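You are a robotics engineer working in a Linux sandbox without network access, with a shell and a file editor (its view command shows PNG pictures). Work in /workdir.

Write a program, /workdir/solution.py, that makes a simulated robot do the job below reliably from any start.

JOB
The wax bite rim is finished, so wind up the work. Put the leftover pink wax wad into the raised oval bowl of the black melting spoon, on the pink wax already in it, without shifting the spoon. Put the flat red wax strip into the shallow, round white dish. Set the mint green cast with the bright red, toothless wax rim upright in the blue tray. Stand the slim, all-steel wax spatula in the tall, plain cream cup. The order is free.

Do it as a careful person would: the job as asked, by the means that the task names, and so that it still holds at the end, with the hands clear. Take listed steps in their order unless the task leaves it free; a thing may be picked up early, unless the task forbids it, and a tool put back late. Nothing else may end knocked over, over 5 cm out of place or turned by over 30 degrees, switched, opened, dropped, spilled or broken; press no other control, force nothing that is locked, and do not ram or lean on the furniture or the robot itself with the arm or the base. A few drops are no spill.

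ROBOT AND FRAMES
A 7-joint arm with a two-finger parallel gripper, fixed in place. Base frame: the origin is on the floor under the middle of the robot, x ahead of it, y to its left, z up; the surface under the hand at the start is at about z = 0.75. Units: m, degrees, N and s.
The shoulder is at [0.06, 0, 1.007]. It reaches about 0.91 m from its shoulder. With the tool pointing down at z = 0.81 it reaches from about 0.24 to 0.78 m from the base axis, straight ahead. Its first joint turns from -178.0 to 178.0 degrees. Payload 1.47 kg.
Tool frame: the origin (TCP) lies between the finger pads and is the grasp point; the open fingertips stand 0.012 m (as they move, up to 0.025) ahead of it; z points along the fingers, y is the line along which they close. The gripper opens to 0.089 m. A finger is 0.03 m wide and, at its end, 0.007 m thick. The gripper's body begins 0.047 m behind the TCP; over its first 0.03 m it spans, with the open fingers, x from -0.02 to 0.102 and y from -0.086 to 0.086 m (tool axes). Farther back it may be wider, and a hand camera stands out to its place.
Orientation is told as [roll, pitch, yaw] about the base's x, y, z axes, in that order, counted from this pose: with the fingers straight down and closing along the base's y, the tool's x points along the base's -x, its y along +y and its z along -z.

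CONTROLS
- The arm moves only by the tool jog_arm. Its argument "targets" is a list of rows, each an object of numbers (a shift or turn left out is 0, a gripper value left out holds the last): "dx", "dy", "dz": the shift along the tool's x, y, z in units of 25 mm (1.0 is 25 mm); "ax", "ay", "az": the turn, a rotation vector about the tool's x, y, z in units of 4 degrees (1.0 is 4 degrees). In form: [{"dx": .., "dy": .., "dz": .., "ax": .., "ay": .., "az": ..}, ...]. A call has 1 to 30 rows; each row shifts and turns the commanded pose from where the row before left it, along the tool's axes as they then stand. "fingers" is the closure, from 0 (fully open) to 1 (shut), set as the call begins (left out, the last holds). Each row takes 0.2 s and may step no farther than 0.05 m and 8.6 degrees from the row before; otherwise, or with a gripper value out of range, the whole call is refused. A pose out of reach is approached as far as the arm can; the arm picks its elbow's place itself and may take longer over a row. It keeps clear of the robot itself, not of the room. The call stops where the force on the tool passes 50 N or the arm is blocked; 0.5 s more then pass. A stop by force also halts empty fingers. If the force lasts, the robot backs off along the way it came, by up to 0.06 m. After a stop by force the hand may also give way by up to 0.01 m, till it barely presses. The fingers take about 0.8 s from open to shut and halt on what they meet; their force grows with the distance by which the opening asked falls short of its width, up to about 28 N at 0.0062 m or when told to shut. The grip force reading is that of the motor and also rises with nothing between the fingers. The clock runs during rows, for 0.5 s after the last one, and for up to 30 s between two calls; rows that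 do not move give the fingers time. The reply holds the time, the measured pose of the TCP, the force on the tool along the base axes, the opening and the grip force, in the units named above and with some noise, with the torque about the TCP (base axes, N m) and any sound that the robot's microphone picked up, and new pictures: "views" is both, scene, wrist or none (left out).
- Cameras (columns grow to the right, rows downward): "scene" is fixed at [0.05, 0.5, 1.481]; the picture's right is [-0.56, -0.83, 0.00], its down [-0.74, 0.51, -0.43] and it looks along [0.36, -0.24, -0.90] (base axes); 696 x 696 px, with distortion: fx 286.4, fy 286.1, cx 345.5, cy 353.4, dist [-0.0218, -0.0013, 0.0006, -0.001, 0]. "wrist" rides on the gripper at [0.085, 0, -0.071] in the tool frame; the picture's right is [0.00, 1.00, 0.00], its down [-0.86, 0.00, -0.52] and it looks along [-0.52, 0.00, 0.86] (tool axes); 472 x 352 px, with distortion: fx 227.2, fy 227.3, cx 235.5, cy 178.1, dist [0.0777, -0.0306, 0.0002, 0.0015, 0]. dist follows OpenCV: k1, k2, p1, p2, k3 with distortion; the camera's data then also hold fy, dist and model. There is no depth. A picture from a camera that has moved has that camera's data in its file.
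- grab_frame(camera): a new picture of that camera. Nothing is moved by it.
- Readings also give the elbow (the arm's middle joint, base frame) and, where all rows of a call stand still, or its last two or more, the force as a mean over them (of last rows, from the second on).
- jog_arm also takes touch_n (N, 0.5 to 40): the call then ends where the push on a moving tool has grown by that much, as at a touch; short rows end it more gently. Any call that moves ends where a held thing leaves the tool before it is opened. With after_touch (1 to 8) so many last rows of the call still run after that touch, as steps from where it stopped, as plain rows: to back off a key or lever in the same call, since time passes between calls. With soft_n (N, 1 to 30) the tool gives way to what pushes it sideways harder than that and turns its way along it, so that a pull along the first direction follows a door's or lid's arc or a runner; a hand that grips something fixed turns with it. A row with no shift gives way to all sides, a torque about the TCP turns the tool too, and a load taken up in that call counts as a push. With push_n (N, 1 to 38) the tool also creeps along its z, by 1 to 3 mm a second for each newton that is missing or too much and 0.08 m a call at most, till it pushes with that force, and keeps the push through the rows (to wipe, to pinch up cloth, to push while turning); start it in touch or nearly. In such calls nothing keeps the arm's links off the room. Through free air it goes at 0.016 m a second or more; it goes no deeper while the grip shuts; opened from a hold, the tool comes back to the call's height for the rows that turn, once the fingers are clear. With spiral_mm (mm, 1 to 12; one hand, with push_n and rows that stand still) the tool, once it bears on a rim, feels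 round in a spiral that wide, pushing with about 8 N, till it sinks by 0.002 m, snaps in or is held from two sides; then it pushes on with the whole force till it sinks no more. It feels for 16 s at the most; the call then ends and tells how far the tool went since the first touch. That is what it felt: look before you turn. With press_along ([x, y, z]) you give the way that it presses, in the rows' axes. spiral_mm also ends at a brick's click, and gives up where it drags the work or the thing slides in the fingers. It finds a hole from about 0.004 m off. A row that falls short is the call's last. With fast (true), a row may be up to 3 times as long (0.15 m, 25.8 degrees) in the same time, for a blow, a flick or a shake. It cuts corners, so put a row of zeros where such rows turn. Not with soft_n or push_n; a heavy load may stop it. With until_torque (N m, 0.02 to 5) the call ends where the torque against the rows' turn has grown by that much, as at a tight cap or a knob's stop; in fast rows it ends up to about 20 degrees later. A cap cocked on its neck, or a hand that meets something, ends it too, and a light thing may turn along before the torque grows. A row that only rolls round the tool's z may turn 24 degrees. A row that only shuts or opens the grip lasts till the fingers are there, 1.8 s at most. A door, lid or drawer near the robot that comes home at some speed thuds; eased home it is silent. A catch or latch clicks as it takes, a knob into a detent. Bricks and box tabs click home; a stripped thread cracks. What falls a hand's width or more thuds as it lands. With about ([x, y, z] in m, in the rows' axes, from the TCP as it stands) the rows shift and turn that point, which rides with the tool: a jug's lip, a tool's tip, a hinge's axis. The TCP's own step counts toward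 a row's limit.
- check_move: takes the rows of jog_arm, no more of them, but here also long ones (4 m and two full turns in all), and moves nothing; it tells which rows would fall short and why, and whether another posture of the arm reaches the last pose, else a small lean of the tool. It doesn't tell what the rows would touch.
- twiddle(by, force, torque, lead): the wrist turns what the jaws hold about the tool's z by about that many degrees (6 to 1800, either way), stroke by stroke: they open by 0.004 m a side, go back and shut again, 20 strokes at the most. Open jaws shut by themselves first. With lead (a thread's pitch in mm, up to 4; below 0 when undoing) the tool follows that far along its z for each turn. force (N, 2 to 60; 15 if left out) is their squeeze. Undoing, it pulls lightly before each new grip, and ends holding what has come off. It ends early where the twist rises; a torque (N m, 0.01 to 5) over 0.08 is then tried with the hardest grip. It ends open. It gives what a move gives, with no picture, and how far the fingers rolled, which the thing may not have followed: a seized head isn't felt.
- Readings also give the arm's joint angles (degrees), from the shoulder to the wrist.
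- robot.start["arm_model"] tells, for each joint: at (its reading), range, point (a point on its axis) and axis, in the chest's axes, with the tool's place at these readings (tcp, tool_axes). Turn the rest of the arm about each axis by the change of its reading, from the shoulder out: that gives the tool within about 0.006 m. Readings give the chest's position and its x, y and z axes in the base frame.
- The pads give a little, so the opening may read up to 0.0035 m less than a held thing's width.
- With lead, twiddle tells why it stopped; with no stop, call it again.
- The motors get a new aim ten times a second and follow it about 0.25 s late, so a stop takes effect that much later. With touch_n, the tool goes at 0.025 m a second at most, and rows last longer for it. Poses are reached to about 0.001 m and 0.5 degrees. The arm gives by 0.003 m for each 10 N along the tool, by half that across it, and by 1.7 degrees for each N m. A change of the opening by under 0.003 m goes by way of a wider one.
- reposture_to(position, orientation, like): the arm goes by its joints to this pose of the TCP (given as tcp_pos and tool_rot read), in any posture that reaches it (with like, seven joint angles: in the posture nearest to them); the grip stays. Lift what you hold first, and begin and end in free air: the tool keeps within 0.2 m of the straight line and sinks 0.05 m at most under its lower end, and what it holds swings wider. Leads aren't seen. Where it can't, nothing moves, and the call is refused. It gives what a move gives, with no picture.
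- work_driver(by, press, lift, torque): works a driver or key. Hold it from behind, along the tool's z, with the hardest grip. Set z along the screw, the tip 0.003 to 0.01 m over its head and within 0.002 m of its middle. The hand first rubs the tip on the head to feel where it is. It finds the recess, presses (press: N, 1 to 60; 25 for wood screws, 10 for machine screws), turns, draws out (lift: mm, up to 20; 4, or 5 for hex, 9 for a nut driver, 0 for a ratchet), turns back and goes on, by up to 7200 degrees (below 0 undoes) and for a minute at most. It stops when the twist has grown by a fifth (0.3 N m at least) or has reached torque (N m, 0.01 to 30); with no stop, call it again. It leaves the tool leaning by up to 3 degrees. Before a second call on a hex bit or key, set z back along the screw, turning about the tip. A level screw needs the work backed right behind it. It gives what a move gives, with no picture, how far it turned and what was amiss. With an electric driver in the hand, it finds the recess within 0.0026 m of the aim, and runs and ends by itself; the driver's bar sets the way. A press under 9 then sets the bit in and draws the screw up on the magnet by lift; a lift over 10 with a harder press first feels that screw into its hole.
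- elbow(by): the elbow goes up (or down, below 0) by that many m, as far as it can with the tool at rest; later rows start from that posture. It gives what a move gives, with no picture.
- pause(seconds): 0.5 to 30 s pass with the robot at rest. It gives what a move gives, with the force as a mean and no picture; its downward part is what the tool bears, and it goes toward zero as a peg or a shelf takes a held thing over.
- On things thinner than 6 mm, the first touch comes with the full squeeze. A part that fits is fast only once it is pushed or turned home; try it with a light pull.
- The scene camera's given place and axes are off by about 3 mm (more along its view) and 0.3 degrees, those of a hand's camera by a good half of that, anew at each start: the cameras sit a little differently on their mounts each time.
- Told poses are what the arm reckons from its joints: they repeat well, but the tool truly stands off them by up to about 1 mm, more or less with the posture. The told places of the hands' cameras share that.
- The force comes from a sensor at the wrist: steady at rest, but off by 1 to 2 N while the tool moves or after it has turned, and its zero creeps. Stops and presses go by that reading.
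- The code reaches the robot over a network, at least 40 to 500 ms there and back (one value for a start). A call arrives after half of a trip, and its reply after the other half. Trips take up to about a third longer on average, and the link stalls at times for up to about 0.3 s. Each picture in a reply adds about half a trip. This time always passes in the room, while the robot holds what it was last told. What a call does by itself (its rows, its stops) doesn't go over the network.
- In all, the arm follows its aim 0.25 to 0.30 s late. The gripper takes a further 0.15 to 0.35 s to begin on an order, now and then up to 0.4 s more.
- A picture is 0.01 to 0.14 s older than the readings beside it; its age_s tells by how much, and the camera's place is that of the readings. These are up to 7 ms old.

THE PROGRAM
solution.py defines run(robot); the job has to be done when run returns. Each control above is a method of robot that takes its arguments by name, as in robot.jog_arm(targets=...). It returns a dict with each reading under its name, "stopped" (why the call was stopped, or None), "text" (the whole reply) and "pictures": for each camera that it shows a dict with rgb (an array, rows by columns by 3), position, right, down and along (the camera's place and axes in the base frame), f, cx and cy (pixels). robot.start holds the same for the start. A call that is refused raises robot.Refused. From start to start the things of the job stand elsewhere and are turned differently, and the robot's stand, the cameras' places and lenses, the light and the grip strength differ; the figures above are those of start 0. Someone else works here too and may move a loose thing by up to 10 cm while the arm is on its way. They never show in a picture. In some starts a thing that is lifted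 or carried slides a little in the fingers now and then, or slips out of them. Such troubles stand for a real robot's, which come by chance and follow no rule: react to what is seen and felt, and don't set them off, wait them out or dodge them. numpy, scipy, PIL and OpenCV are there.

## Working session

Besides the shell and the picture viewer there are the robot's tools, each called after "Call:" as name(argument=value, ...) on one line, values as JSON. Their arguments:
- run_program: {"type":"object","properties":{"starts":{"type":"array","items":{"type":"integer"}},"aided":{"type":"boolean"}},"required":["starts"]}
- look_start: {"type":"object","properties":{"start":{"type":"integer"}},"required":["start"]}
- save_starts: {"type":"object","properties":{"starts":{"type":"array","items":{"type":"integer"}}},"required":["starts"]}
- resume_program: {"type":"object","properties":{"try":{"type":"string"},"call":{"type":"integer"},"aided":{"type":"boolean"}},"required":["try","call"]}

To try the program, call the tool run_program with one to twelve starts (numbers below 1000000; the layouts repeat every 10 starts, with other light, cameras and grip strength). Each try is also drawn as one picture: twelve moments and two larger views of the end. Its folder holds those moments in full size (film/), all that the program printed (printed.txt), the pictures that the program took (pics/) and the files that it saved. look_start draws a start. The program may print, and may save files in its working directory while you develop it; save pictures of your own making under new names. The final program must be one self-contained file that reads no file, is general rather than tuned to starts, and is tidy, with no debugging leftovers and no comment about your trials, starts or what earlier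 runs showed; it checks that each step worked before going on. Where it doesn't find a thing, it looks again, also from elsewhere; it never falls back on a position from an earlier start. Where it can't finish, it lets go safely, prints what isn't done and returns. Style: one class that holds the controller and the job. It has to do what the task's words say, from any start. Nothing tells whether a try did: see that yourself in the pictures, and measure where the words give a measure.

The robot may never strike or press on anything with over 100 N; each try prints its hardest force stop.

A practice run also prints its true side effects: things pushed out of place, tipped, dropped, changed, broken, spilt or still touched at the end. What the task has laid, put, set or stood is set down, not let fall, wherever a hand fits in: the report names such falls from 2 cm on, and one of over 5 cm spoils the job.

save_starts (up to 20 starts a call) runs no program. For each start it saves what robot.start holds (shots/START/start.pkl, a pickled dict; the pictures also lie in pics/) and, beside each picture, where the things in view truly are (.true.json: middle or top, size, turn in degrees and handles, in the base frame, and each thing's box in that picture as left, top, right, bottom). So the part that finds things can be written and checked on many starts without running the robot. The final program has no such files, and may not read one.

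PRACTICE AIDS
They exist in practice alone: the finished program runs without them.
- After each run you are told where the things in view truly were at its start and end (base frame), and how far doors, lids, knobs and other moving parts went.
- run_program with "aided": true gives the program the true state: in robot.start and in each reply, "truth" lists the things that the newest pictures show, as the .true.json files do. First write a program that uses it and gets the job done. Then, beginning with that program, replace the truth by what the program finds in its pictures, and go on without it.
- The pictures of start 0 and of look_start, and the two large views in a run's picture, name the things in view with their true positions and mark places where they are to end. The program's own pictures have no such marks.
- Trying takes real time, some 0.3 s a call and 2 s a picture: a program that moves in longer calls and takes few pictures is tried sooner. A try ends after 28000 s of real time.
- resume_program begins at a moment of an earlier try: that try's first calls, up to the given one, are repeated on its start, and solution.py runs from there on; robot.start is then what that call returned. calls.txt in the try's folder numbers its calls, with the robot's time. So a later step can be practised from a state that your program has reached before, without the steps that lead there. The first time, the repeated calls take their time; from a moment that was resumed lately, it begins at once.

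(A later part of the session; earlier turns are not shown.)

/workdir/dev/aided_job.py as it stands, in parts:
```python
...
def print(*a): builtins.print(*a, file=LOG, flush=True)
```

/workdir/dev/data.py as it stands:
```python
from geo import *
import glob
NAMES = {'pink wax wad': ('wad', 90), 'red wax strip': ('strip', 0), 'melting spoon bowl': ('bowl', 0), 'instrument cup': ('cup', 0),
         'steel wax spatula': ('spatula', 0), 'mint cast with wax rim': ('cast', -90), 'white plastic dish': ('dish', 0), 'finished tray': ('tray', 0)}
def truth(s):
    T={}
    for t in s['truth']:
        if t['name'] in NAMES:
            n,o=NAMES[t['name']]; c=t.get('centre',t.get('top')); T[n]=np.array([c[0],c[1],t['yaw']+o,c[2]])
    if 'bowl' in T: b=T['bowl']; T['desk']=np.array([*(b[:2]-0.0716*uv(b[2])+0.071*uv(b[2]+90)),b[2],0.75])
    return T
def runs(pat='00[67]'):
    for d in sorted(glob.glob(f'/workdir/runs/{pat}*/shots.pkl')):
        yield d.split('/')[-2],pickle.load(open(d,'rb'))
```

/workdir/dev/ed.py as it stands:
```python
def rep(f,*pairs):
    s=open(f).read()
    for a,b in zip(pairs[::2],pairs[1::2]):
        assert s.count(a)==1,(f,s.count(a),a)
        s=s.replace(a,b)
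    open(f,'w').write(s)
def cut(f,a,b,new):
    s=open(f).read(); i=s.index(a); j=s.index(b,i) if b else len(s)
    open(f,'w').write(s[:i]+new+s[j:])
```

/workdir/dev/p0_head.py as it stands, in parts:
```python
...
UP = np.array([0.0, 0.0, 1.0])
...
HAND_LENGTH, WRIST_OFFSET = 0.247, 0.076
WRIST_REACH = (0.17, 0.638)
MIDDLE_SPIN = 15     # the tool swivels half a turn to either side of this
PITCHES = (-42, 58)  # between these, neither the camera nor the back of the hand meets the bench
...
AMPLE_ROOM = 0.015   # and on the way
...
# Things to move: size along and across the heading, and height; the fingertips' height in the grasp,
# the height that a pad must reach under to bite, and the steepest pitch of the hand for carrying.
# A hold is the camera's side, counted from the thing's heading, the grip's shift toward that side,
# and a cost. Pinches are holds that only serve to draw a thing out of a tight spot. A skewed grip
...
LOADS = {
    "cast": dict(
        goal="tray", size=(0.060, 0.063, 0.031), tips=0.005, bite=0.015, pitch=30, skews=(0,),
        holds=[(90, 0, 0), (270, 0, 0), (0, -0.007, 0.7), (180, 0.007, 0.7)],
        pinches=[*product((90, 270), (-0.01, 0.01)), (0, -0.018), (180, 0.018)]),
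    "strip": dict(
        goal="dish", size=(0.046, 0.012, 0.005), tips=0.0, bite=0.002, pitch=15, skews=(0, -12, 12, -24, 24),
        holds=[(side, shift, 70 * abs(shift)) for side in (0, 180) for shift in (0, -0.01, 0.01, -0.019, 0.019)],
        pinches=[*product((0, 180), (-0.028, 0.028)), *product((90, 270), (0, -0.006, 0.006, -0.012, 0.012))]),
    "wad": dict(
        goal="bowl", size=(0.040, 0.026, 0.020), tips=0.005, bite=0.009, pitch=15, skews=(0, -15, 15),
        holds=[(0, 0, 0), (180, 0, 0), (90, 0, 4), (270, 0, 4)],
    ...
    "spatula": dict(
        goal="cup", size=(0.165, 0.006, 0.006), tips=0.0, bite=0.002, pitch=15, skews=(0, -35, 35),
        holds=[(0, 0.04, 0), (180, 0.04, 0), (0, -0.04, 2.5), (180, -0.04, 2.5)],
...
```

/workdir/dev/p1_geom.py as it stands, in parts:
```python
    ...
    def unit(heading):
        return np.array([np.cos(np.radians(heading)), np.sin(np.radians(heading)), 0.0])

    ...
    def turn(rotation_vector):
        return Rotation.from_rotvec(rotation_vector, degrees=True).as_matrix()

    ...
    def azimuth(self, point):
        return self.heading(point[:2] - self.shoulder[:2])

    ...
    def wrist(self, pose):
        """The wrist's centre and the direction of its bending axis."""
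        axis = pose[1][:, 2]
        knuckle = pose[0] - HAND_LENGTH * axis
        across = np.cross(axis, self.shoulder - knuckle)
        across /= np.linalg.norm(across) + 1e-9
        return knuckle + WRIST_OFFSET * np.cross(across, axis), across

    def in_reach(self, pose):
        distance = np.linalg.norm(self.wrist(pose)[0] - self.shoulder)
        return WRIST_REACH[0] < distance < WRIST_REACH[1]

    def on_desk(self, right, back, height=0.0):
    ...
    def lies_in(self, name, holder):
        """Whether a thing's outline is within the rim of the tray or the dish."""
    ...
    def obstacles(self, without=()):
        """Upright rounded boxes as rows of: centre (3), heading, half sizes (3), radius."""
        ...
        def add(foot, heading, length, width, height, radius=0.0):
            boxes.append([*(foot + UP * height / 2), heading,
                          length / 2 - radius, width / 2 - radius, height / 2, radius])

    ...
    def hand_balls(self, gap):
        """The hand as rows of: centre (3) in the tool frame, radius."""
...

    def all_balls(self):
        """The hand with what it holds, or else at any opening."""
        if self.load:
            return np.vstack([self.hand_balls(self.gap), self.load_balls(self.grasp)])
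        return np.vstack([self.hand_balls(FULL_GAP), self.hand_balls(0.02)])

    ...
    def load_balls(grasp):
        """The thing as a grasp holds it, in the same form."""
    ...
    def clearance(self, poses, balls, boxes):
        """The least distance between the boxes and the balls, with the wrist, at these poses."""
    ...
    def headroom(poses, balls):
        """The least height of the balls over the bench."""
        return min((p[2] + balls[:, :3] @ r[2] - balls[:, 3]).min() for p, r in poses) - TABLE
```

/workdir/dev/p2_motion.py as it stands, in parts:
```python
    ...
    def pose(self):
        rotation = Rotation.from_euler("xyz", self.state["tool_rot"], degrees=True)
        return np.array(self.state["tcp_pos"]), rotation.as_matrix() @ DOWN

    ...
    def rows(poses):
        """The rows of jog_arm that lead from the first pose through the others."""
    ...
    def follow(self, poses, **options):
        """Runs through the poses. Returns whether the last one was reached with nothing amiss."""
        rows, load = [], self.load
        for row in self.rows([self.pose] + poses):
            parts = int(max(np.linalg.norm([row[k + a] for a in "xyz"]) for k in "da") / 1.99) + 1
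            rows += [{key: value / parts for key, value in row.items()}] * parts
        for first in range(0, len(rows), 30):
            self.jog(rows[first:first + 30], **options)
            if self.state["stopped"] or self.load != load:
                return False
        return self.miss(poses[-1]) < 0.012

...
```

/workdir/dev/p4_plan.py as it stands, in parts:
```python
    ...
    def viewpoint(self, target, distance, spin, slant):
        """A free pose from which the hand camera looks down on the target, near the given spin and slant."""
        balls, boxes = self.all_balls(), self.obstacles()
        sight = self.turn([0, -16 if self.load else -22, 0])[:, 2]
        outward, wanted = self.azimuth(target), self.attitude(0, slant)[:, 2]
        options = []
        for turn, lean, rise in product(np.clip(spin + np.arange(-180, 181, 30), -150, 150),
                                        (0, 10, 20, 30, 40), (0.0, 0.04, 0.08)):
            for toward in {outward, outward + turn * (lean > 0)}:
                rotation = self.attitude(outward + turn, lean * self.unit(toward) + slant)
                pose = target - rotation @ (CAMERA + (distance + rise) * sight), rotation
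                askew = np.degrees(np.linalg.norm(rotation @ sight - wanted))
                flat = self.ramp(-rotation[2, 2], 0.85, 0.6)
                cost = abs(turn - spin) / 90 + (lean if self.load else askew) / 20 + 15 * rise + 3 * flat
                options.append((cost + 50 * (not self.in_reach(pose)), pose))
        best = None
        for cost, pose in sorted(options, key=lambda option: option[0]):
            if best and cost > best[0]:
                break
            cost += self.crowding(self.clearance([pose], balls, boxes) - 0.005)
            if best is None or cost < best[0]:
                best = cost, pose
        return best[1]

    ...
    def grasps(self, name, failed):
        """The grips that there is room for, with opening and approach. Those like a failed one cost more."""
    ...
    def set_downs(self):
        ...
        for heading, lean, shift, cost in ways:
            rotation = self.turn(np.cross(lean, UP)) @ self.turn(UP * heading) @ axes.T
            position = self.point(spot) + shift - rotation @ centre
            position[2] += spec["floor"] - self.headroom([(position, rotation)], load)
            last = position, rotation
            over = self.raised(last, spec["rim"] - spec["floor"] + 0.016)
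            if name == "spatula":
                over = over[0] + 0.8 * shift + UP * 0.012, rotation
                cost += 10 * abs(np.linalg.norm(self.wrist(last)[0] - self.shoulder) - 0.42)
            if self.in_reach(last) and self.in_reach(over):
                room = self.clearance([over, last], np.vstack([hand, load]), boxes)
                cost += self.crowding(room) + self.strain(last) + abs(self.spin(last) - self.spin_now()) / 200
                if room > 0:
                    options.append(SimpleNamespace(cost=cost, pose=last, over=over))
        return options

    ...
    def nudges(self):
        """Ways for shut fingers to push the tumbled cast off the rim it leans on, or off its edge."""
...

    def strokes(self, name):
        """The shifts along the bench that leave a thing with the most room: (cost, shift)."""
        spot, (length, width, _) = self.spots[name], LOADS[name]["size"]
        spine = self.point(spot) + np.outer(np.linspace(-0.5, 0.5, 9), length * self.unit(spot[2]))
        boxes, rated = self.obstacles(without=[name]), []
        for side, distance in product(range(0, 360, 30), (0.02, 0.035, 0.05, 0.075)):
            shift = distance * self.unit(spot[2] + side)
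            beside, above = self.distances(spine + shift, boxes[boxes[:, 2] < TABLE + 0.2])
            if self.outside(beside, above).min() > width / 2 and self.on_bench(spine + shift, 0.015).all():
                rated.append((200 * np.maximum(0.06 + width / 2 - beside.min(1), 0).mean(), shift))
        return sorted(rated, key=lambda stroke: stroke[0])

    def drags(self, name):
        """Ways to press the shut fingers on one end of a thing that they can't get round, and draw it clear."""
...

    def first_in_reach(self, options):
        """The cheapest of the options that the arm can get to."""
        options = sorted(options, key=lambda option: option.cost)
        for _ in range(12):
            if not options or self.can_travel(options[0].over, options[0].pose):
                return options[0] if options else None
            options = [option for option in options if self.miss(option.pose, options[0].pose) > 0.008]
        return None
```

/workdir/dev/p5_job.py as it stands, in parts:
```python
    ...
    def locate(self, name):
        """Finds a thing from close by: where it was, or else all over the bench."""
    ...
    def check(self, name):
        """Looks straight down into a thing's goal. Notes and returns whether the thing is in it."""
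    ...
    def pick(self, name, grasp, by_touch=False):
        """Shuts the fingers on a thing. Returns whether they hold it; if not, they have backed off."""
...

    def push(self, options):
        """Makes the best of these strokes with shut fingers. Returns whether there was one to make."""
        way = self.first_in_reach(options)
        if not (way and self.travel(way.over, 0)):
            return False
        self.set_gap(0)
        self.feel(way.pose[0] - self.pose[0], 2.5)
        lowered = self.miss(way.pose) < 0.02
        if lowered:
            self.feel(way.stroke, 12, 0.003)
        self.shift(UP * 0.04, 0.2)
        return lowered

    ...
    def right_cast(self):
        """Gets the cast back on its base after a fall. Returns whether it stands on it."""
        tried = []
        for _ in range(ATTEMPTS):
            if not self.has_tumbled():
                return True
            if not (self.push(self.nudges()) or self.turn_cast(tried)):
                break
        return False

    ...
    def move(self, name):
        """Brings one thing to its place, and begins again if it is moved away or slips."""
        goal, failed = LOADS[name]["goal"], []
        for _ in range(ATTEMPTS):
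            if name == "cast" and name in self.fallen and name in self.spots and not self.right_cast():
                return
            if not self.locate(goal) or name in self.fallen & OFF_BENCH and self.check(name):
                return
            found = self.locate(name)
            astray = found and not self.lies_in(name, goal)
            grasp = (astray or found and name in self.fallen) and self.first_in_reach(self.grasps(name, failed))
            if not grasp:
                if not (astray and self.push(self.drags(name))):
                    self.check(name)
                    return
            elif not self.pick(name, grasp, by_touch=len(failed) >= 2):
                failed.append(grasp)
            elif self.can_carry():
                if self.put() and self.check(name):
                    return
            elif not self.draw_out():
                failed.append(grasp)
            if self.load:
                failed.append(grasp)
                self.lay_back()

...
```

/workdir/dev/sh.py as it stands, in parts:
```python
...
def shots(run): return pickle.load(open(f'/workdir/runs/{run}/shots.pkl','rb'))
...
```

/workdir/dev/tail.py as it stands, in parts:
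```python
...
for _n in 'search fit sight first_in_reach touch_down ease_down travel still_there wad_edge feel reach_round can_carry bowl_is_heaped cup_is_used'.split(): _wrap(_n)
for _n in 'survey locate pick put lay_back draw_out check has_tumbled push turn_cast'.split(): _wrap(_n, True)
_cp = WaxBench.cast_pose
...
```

View /workdir/runs/023_start72/film/02_76s.png

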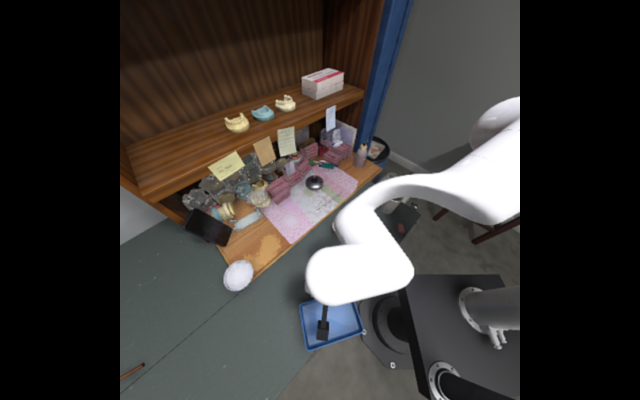

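```bash
cd /workdir; for r in 011_start30 011_start32 013_start30 013_start32 016_start41 016_start42 016_start48 009_start29; do echo == $r; grep -B5 "put  -> False" runs/$r/log.txt | cut -c1-170 | grep -v "can_carry\|pick "; done
```

```text
== 011_start30
 put  ... t 142.3
   way 0 of 120 cost 0.7 spin 137 lean 0 [0.0172, 0.6007, 0.7797]
     !! 150.3 stopped in row 30: the held thing left the tool; the commanded pose is [0.0271, 0.5829, 0.8739] 0.0
   !! travel failed 0.05233246726393485 [63.1, 32.4, 37.0, 95.3, -21.8, 60.1, -120.7]
 put  -> False z 0.8739 gap 0.0
--
 put  ... t 282.5
   way 0 of 190 cost 0.7 spin 0 lean 0 [0.222, 0.6305, 0.7779]
     !! 288.5 stopped in row 20: the held thing left the tool; the commanded pose is [0.2213, 0.6295, 0.8426] 0.0
   !! travel failed 0.03176631831975233 [97.9, 47.6, -33.5, 75.3, 26.5, 65.0, -13.7]
 put  -> False z 0.8426 gap 0.0
== 011_start32
 put  ... t 270.8
   way 0 of 71 cost 5.3 spin 0 lean 15 [0.1462, 0.7656, 0.7919]
     !! 278.4 stopped in row 22: the held thing left the tool; the commanded pose is [0.147, 0.7655, 0.8251] 0.0
   !! travel failed 0.0008400147333903972 [74.4, 64.9, 21.2, 46.9, -22.7, 56.0, 8.2]
 put  -> False z 0.8251 gap 0.0
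== 013_start30
 put  ... t 109.0
   way 0 of 97 cost 0.5 spin 137 lean 15 [0.021, 0.603, 0.7822]
     !! 116.1 stopped in row 25: the held thing left the tool; the commanded pose is [0.0588, 0.5352, 0.8235] 0.0045
   !! travel failed 0.0777755933954485 [48.4, 26.5, 46.7, 119.7, -48.1, 40.3, -101.4]
 put  -> False z 0.8235 gap 0.0045
== 013_start32
 put  ... t 358.3
   way 0 of 10 cost 0.4 spin 90 lean 5 [0.3841, 0.3512, 0.8495]
     !! 361.4 stopped in row 1: the held thing left the tool; the commanded pose is  [0.3848, 0.4859, 0.8022] 0.0
   !! travel failed 0.19440874138251496 [27.2, 39.2, 36.6, 98.6, -34.7, 53.0, 14.7]
 put  -> False z 0.8017 gap 0.0
== 016_start41
 put  ... t 110.2
   way 0 of 118 cost 4.2 spin -30 lean 15 [0.1746, 0.7643, 0.7821]
     !! 115.7 stopped in row 19: the held thing left the tool; the commanded pose is [0.1899, 0.6276, 0.8121] 0.0
   !! travel failed 0.1375600811363147 [64.0, 37.4, 16.6, 95.8, -14.2, 38.2, 59.4]
 put  -> False z 0.8121 gap 0.0
== 016_start42
 put  ... t 53.4
   way 0 of 118 cost 0.8 spin 91 lean 5 [0.1154, 0.4834, 0.7809]
     !! 57.3 stopped in row 10: the held thing left the tool; the commanded pose is [0.2274, 0.5353, 0.8318] 0.0
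   !! travel failed 0.12355803368999553 [58.1, 26.5, 17.8, 106.5, -17.1, 47.8, -92.1]
 put  -> False z 0.8318 gap 0.0
== 016_start48
 put  ... t 53.5
   way 0 of 122 cost 0.6 spin 52 lean 0 [0.4563, 0.4507, 0.7797]
     !! 58.0 stopped in row 14: the held thing left the tool; the commanded pose is [0.477, 0.3057, 0.8177] 0.0
   !! travel failed 0.14668672022793053 [41.2, 20.4, -5.3, 117.0, 3.1, 42.6, -49.8]
 put  -> False z 0.8177 gap 0.0
== 009_start29
 put  ... t 112.7
   way 0 of 163 cost 1.5 spin -90 [1. 5. 0.] ([0.2731, 0.694, 0.7781] .)
     !! 116.2 stopped in row 11: the held thing left the tool; the commanded pose is [0.2926, 0.6504, 0.811] 0.0
   !! travel failed 0.04776053072870393 [80.3, 52.4, -16.5, 67.4, 15.8, 58.5, 80.3]
 put  -> False z 0.811 gap 0.0
--
 put  ... t 158.6
   way 0 of 174 cost 1.0 spin -90 [1. 5. 0.] ([0.2754, 0.6996, 0.7781] .)
     !! 160.2 stopped in row 1: the held thing left the tool; the commanded pose is  [0.3413, 0.5205, 0.7955] 0.0
   !! travel failed 0.19150002847732048 [79.7, 37.1, -21.4, 97.1, 16.8, 49.0, 70.7]
 put  -> False z 0.7955 gap 0.0
```

```bash
cd /workdir; for r in runs/023_*; do echo $r $(grep -c "travel failed" $r/log.txt); done; grep -n -m1 -B14 -A14 "travel failed.*, \(1\|2\)[0-9]\.[0-9], [-0-9.]*, [-0-9.]*, [-0-9.]*\]" runs/023_start72/log.txt | cut -c1-330
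```

```text
runs/023_start71 15
runs/023_start72 0
runs/023_start73 0
runs/023_start77 1
```

```bash
cd /workdir; grep -n -m3 -B9 -A5 "travel failed" runs/023_start71/log.txt | cut -c1-300; grep -n -m1 -B6 -A3 "travel failed" runs/023_start77/log.txt | cut -c1-300; grep -c "!! short" runs/01[6-9]*/log.txt runs/02*/log.txt | grep -v ":0"
```

```text
234- push  ... t 465.6
235-   way 0 of 4 cost 7.1 spin 66 lean 30 [0.4849, 0.3797, 0.7745]
236-   feel  -> True z 0.7877 gap 0.0
237-     !! short 484.3 ['out of reach, approached as far as the arm can: row 13 (row 13: the arm is stretched; short by 0.003 m and 0.0 degrees)'] [34.2, 77.2, 19.0, 24.1, -7.1, 106.7, -63.5]
238-   feel  -> False z 0.7868 gap 0.0
239-   !! short 485.9 ['out of reach, approached as far as the arm can: row 5 (row 5: the arm is stretched; short by 0.008 m and 0.0 degrees)'] [34.8, 75.7, 17.6, 22.0, -5.5, 110.0, -63.4]
240- push  -> True z 0.8152 gap 0.0
241- locate cup ... t 485.9
242-     !! short 487.6 ['out of reach, approached as far as the arm can: row 2 (row 2: the arm is stretched; short by 0.038 m and 0.0 degrees)'] [34.4, 72.7, 17.1, 24.5, -4.6, 110.5, -63.1]
243:   !! travel failed 0.22875669349228575 [34.4, 72.7, 17.1, 24.5, -4.6, 110.5, -63.1]
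244-     search cup (0.454 [0.4075, 0.403, 0.0]) #69
245-     !! short 489.9 ['out of reach, approached as far as the arm can: row 2 (row 2: the arm is stretched; short by 0.039 m and 0.0 degrees)'] [34.8, 72.5, 17.1, 21.5, -4.5, 113.3, -62.9]
246:   !! travel failed 0.18826029183554654 [34.8, 72.5, 17.1, 21.5, -4.5, 113.3, -62.9]
247-     search cup (0.459 [0.3755, 0.3025, 0.0]) #70
248-     !! short 492.0 ['out of reach, approached as far as the arm can: row 1 (row 1: the arm is stretched; short by 0.01 m and 0.0 degrees)'] [35.0, 72.5, 16.9, 19.9, -4.3, 114.8, -62.8]
249:   !! travel failed 0.23322563300284133 [35.0, 72.5, 16.9, 19.9, -4.3, 114.8, -62.8]
250-     search cup (0.448 [0.3905, 0.367, 0.0]) #71
251-     !! short 494.1 ['out of reach, approached as far as the arm can: row 2 (row 2: the arm is stretched; short by 0.015 m and 0.0 degrees)'] [34.8, 70.6, 16.8, 21.2, -3.9, 115.4, -62.6]
252-   !! travel failed 0.156884369797604 [34.8, 70.6, 16.8, 21.2, -3.9, 115.4, -62.6]
253-     search cup (0.484 [0.3705, 0.3665, 0.0]) #72
254-     !! short 496.1 ['out of reach, approached as far as the arm can: row 1 (row 1: the arm is stretched; short by 0.009 m and 0.0 degrees)'] [35.5, 72.1, 16.8, 16.8, -3.9, 117.9, -62.7]
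114-   wad_edge  -> 0.024 z 0.7791 gap 0.0259
115- pick wad -> True z 0.7791 gap 0.0259
116- can_carry  -> True z 0.7791 gap 0.0259
117- put  ... t 250.2
118-   way 0 of 10 cost 0.4 spin -85 lean 0 [0.5214, -0.0234, 0.8479]
119-     !! 254.9 stopped in row 13: the held thing left the tool; the commanded pose is [0.4289, 0.0971, 0.8639] 0.0
120:   !! travel failed 0.1280843039598947 [25.5, -8.2, -10.8, 144.4, -2.1, 43.2, 65.1]
121- put  -> False z 0.8634 gap 0.0
122- locate bowl ... t 255.8
123-     search bowl (1.027 [0.5214, -0.0234, 272.5]) #33
runs/018_start60/log.txt:2
runs/018_start62/log.txt:1
runs/019_start60/log.txt:3
runs/019_start65/log.txt:11
runs/019_start68/log.txt:4
runs/023_start71/log.txt:18
```

```bash
cd /workdir; for r in 018_start60 018_start62 019_start60 019_start65 019_start68; do echo == $r; grep -m2 "!! short" runs/$r/log.txt | cut -c1-260; done; sed -n 255,275p runs/023_start71/log.txt | grep -v search | cut -c1-200; cat dev/pl2.py; cat dev/sh.py
```

```text
== 018_start60
     !! short 541.1 ['out of reach, approached as far as the arm can: row 2 (row 2: the arm is stretched; short by 0.009 m and 3.0 degrees)'] [108.7, 81.4, -14.1, 18.4, -1.6, 38.2, -16.4]
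     !! short 544.1 ['out of reach, approached as far as the arm can: row 1 (row 1: the arm is stretched; short by 0.008 m and 2.0 degrees)'] [109.3, 79.0, -14.3, 22.9, -1.7, 36.2, -16.3]
== 018_start62
     !! short 627.0 ['out of reach, approached as far as the arm can: row 8 (row 8: joint 4 at its end (1 is at the shoulder); short by 0.005 m and 5.0 degrees)'] [100.9, -80.6, -54.9, 181.1, -89.9, 92.2, 142.1]
== 019_start60
     !! short 129.1 ["out of reach, approached as far as the arm can: row 10 (row 10: the arm would meet the robot's body; short by 0.037 m and 5.0 degrees)"] [143.2, -30.6, -28.5, 161.8, -55.0, 81.4, 115.7]
     !! short 133.8 ['out of reach, approached as far as the arm can: row 8 (row 8: joint 2, 4 at its end (1 is at the shoulder); short by 0.003 m and 1.0 degrees)'] [156.5, -115.8, -49.4, 181.1, -83.5, 130.3, 72.1]
== 019_start65
     !! short 81.0 ['out of reach, approached as far as the arm can: row 4 (row 4: the arm is stretched; short by 0.006 m and 2.0 degrees)'] [70.8, 67.5, -12.4, 25.9, -151.0, -84.9, 164.0]
     !! short 84.6 ["out of reach, approached as far as the arm can: row 7 (row 7: the arm would meet the robot's body; short by 0.015 m and 6.0 degrees)"] [134.0, 62.4, -70.8, 74.1, -146.1, -59.3, 175.1]
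== 019_start68
     !! short 78.2 ['out of reach, approached as far as the arm can: row 5 (row 5: joint 6 at its end (1 is at the shoulder); short by 0.019 m and 7.0 degrees)'] [39.5, 69.7, -37.8, 27.7, -127.6, -92.0, 158.2]
     !! short 359.5 ['out of reach, approached as far as the arm can: row 4 (row 4: joint 6 at its end (1 is at the shoulder); short by 0.01 m and 4.0 degrees)'] [20.3, 71.9, -49.1, 28.1, -114.0, -93.2, 154.2]
   !! travel failed 0.1866399468928429 [35.5, 72.1, 16.8, 16.8, -3.9, 117.9, -62.7]
     !! short 498.3 ['out of reach, approached as far as the arm can: row 2 (row 2: the arm is stretched; short by 0.024 m and 0.0 degrees)'] [34.8, 69.3, 17.1, 20.3, -3.8, 117.3, -62.4]
   !! travel failed 0.17264950889947114 [34.8, 69.3, 17.1, 20.3, -3.8, 117.3, -62.4]
     !! short 500.2 ['out of reach, approached as far as the arm can: row 1 (row 1: the arm is stretched; short by 0.01 m and 0.0 degrees)'] [34.8, 68.5, 17.2, 20.5, -3.7, 118.0, -62.2]
   !! travel failed 0.1435072833939563 [34.8, 68.5, 17.2, 20.5, -3.7, 118.0, -62.2]
     !! short 502.2 ['out of reach, approached as far as the arm can: row 1 (row 1: the arm is stretched; short by 0.009 m and 0.0 degrees)'] [35.1, 69.1, 17.2, 17.9, -3.8, 119.8, -62.1]
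   !! travel failed 0.1194694070940003 [35.1, 69.1, 17.2, 17.9, -3.8, 119.8, -62.1]
     !! short 504.0 ['out of reach, approached as far as the arm can: row 1 (row 1: the arm is stretched; short by 0.008 m and 0.0 degrees)'] [34.4, 65.4, 16.2, 23.7, -2.4, 117.8, -62.1]
   !! travel failed 0.27956112501050884 [34.4, 65.4, 16.2, 23.7, -2.4, 117.8, -62.1]
     !! short 505.9 ['out of reach, approached as far as the arm can: row 1 (row 1: the arm is stretched; short by 0.007 m and 0.0 degrees)'] [34.8, 66.6, 16.1, 20.4, -2.4, 119.7, -62.1]
   !! travel failed 0.45629253612168563 [34.8, 66.6, 16.1, 20.4, -2.4, 119.7, -62.1]
     !! short 507.7 ['out of reach, approached as far as the arm can: row 1 (row 1: the arm is stretched; short by 0.017 m and 0.0 degrees)'] [34.7, 65.7, 16.2, 21.3, -2.3, 119.7, -61.9]
   !! travel failed 0.5869246303249597 [34.7, 65.7, 16.2, 21.3, -2.3, 119.7, -61.9]
     !! short 509.6 ['out of reach, approached as far as the arm can: row 1 (row 1: the arm is stretched; short by 0.014 m and 0.0 degrees)'] [34.8, 65.6, 16.0, 20.3, -2.1, 120.6, -61.9]
   !! travel failed 0.6496856366231756 [34.8, 65.6, 16.0, 20.3, -2.1, 120.6, -61.9]
     !! short 511.6 ['out of reach, approached as far as the arm can: row 1 (row 1: the arm is stretched; short by 0.009 m and 0.0 degrees)'] [34.0, 61.2, 16.0, 27.0, -1.9, 118.2, -61.5]
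   !! travel failed 0.47630426341153975 [34.0, 61.2, 16.0, 27.0, -1.9, 118.2, -61.5]
     !! short 513.8 ['out of reach, approached as far as the arm can: row 1 (row 1: the arm is stretched; short by 0.007 m and 0.0 degrees)'] [34.2, 61.7, 15.9, 25.2, -1.9, 119.5, -61.5]
   !! travel failed 0.32024056683994806 [34.2, 61.7, 15.9, 25.2, -1.9, 119.5, -61.5]
from ev import *
from sh import *
np.set_printoptions(suppress=True,precision=3,linewidth=200)
best=lambda L: min(L,key=lambda o:o.cost,default=None)
for run,i,n in [('022_start71',70,'spatula'),('022_start72',50,'spatula'),('022_start77',47,'spatula'),('018_start61',61,'spatula'),('018_start62',70,'spatula'),('022_start71',39,'strip')]:
    S=shots(run); T={}
    for x in S[:i+3]: T.update(truth(x[1]))
    w=WB(Rb); w.state=S[i][1]; w.spots=dict(S[i][2]); w.spots[n]=T[n][:3]; w.placed=set(S[i][5]); w.released=w.placed|{n}
    g=best(w.grasps(n,[])); t=time.time(); D=w.drags(n); d=best(D)
    print(run,n,w.spots[n],'grasp',g and (round(g.cost,1),g.skew,g.firm),'drag',len(D),d and (round(d.cost,1),d.stroke,w.facing_and_lean(d.pose[1])[1]),'%.1f s'%(time.time()-t))
from data import *
def shots(run): return pickle.load(open(f'/workdir/runs/{run}/shots.pkl','rb'))
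def pic(s): 
    p=s[1]['pictures']; return p.get('wrist') or p['scene']
```

```bash
cd /workdir/dev; cat > /tmp/j4.py <<'E'
import sys; sys.path.insert(0,'/workdir/dev')
from ev import *
from sh import *
R=[]
for run in ['023_start71','018_start60','022_start72','021_start66']:
    for s in shots(run):
        w=WB(Rb); w.state=s[1]
        w.shoulder=np.add(s[1]['chest position'],[0.06,0,0])
        R.append((s[1]['joint angles'][3], np.linalg.norm(w.wrist(w.pose)[0]-w.shoulder)))
R=np.array(sorted(R)); print(R[R[:,0]<55][::2].round(3).tolist())
E
python /tmp/j4.py; cat ev.py | head -30
```

```text
[[16.6, 0.648], [18.5, 0.648], [20.3, 0.649], [20.5, 0.649], [21.2, 0.649], [21.5, 0.649], [23.1, 0.649], [24.4, 0.649], [27.1, 0.648], [43.7, 0.638], [47.1, 0.633], [48.0, 0.633], [51.8, 0.626]]
from data import *
import sys,time,warnings
from collections import defaultdict
src=''.join(open(f).read() for f in ('p0_head.py','p1_geom.py','p2_motion.py','p3_vision.py','p4_plan.py'))
import os
if os.path.exists('p5_job.py'): src+=open('p5_job.py').read()
G={}; exec(compile(src,'src','exec'),G); WB=G['WaxBench']
class Rb: start=start(0)
def bench(s,T,load=None):
    w=WB(Rb); w.state=s; w.spots={'desk':T['desk'][:3]}
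    if load and s['finger_gap']>0.002:
        p,r=w.pose; w.load=load; w.load_pose=(r.T@(T[load][[0,1,3]]-p),np.diag([1.,-1,-1]))
    return w
def err(n,sp,t):
    if sp is None: return np.array([999,999,999.])
    d=(sp[:2]-t[:2])*1000; per={'cast':360,'bowl':360,'desk':360}.get(n,180)
    a=0 if n in('dish','cup') else (sp[2]-t[2]+per/2)%per-per/2
    return np.array([d@uv(t[2]),d@uv(t[2]+90),a])
H={'wad':.011,'strip':.004,'cast':.02,'spatula':.003,'tray':.03,'dish':.016,'cup':.095,'bowl':.07,'desk':0}
def crop(n,sp,SS,label):
    if sp is None: return np.zeros((10,10,3),np.uint8)
    P=np.array([sp[0],sp[1],.75+H[n]])
    pic=min((s['pictures']['wrist'] for s in SS),key=lambda p:np.linalg.norm(proj(p,P)-(236,150)))
    sz={**G['LOADS'],**G['GOALS'],'desk':{'size':(.8,.002)}}[n]['size']
    im=pic['rgb'].copy()
    for a in(-.5,.5):
        for b in(-.5,.5):
            q=proj(pic,P+a*sz[0]*WB.unit(sp[2])+b*sz[1]*WB.unit(sp[2]+90))
            if abs(q).max()<2000: cv2.circle(im,tuple(int(round(x)) for x in q),2,(0,255,0),-1)
    cv2.putText(im,n+' '+label,(3,14),0,.5,(255,255,0),1); return im
```

```bash
cd /workdir/dev; mkdir -p v11 && cp p*.py v11/; python - <<'E'
from ed import *
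cut('p4_plan.py','    def strokes(self','    def first_in_reach','')
rep('p5_job.py','''            found = self.locate(name)
            astray = found and not self.lies_in(name, goal)
            grasp = (astray or found and name in self.fallen) and self.first_in_reach(self.grasps(name, failed))
            if not grasp:
                if not (astray and self.push(self.drags(name))):
                    self.check(name)
                    return
            elif not self.pick(''','''            wanted = self.locate(name) and (name in self.fallen or not self.lies_in(name, goal))
            grasp = wanted and self.first_in_reach(self.grasps(name, failed))
            if not grasp:
                self.check(name)
                return
            if not self.pick(''',
'''    def push(self, options):
        """Makes the best of these strokes with shut fingers. Returns whether there was one to make."""
        way = self.first_in_reach(options)
''','''    def nudge_cast(self):
        """Pushes the tumbled cast over with shut fingers. Returns whether there was a way to do so."""
        way = self.first_in_reach(self.nudges())
''','self.push(self.nudges())','self.nudge_cast()')
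rep('p0_head.py','''# the height that a pad must reach under to bite, and the steepest pitch of the hand for carrying.
''','''# the height that a pad must reach under to bite, the steepest pitch of the hand for carrying, and how
# far the thing may sag in the fingers without leaving them.
''','tips=0.005, bite=0.015, pitch=30,','tips=0.005, bite=0.015, pitch=30, sag=0.02,',
'''goal="dish", size=(0.046, 0.012, 0.005), tips=0.0, bite=0.002, pitch=15, skews=(0, -12, 12, -24, 24),
''','''goal="dish", size=(0.046, 0.012, 0.005), tips=0.0, bite=0.002, pitch=15, sag=0.0,
        skews=(0, -12, 12, -24, 24),
''','tips=0.005, bite=0.009, pitch=15,','tips=0.005, bite=0.009, pitch=15, sag=0.0,',
'''size=(0.165, 0.006, 0.006), tips=0.0, bite=0.002, pitch=15,''','''size=(0.165, 0.006, 0.006), tips=0.0, bite=0.002, pitch=15, sag=0.0,''',
'WRIST_REACH = (0.17, 0.638)\n','WRIST_REACH, FULL_STRETCH = (0.17, 0.638), 0.646\n')
s=open('p0_head.py').read()
s=s.replace('sag=0.02, skews=(0,),','sag=0.02,\n        skews=(0,),').replace('sag=0.0, skews=','sag=0.0,\n        skews=')
open('p0_head.py','w').write(s)
rep('p1_geom.py','''    def in_reach(self, pose):
        distance = np.linalg.norm(self.wrist(pose)[0] - self.shoulder)
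        return WRIST_REACH[0] < distance < WRIST_REACH[1]
''','''    def stretch(self, pose):
        return np.linalg.norm(self.wrist(pose)[0] - self.shoulder)

    def in_reach(self, pose):
        return WRIST_REACH[0] < self.stretch(pose) < WRIST_REACH[1]

    def unstretched(self, pose):
        """The pose with the fingers swung outward by as much as it takes to keep the elbow bent."""
        axis = np.cross(self.unit(self.azimuth(pose[0])), UP)
        leaned = ((pose[0], self.turn(lean * axis) @ pose[1]) for lean in range(40))
        return next((other for other in leaned if self.stretch(other) < FULL_STRETCH), pose)
''')
rep('p2_motion.py','''        balls, boxes = self.all_balls(), self.obstacles()

        def room(pose):
            slack = WRIST_REACH[1] + 0.02 - np.linalg.norm(self.wrist(pose)[0] - self.shoulder)
            return min(self.clearance([pose], balls, boxes), self.headroom([pose], balls), slack, AMPLE_ROOM)
''','''        balls, sagged, boxes = self.all_balls(), self.all_balls(sagged=True), self.obstacles()

        def room(pose):
            slack = WRIST_REACH[1] + 0.02 - self.stretch(pose)
            return min(self.clearance([pose], sagged, boxes), self.headroom([pose], balls), slack, AMPLE_ROOM)
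''','for row in self.rows([self.pose] + poses):','for row in self.rows([self.pose, *map(self.unstretched, poses)]):')
rep('p1_geom.py','''    def all_balls(self):
        """The hand with what it holds, or else at any opening."""
        if self.load:
            return np.vstack([self.hand_balls(self.gap), self.load_balls(self.grasp)])
''','''    def all_balls(self, sagged=False):
        """The hand with what it holds, or else at any opening."""
        if self.load:
            sag = 0, 0, sagged * LOADS[self.load]["sag"], 0
            return np.vstack([self.hand_balls(self.gap), self.load_balls(self.grasp) + sag])
''')
rep('p4_plan.py','abs(np.linalg.norm(self.wrist(last)[0] - self.shoulder) - 0.42)','abs(self.stretch(last) - 0.42)')
for t in ('tail.py','tail4.py','tail5.py'):
    s=open(t).read(); open(t,'w').write(s.replace('has_tumbled push turn_cast','has_tumbled nudge_cast turn_cast'))
E
grep -n "push" tail*.py | head; diff tail.py tail4.py; ./build.sh tail.py
```

```text
tail6.py:51:for _n in 'survey locate pick put lay_back draw_out check has_tumbled push turn_cast'.split(): _wrap(_n, True)
57a58,81
> DONE, RNG = set(), []
> _travel = WaxBench.travel
> def _dropping(w, pose, gap=FULL_GAP):
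>     n = w.load
>     if not n or n in DONE: return _travel(w, pose, gap)
>     DONE.add(n)
>     rng = np.random.default_rng(int(w.robot.start['pictures']['scene']['f'] * 1000) + len(DONE))
>     path = sum(w.route(pose), [])
>     if n == 'wad' and rng.random() < .6:
>         DONE.discard(n); return _travel(w, pose, gap)
>     fine = [w.pose] + path; boxes = w.obstacles(); boxes = boxes[boxes[:, 2] < .9]; opts = []
>     for i in range(len(path)):
>         for f in (.25, .5, .75, 1):
>             p = fine[i][0] + f * (fine[i + 1][0] - fine[i][0]); c = p + path[i][1] @ w.grasp.load_pose[0]
>             opts.append((i, p, w.distances(c, boxes)[0].min(), c))
>     risky = [o for o in opts if o[2] < 0.4 * LOADS[n]['size'][0]] or opts
>     i, p, d, c = risky[rng.integers(len(risky))]
>     w.follow(path[:i] + [(p, path[i][1])])
>     log('!! DROP', n, '%.3f' % d, np.round(c, 3))
>     if w.load: w.set_gap(w.gap + .012); w.set_gap(0)
>     if not w.load:
>         w.snap(); log('!! LIES', [(t['centre'], t['tilt']) for t in w.state['truth'] if NAMES.get(t['name'], [0])[0] == n], '#%d' % len(SHOTS))
>     return False
> WaxBench.travel = _dropping
1568 ../solution.py
```

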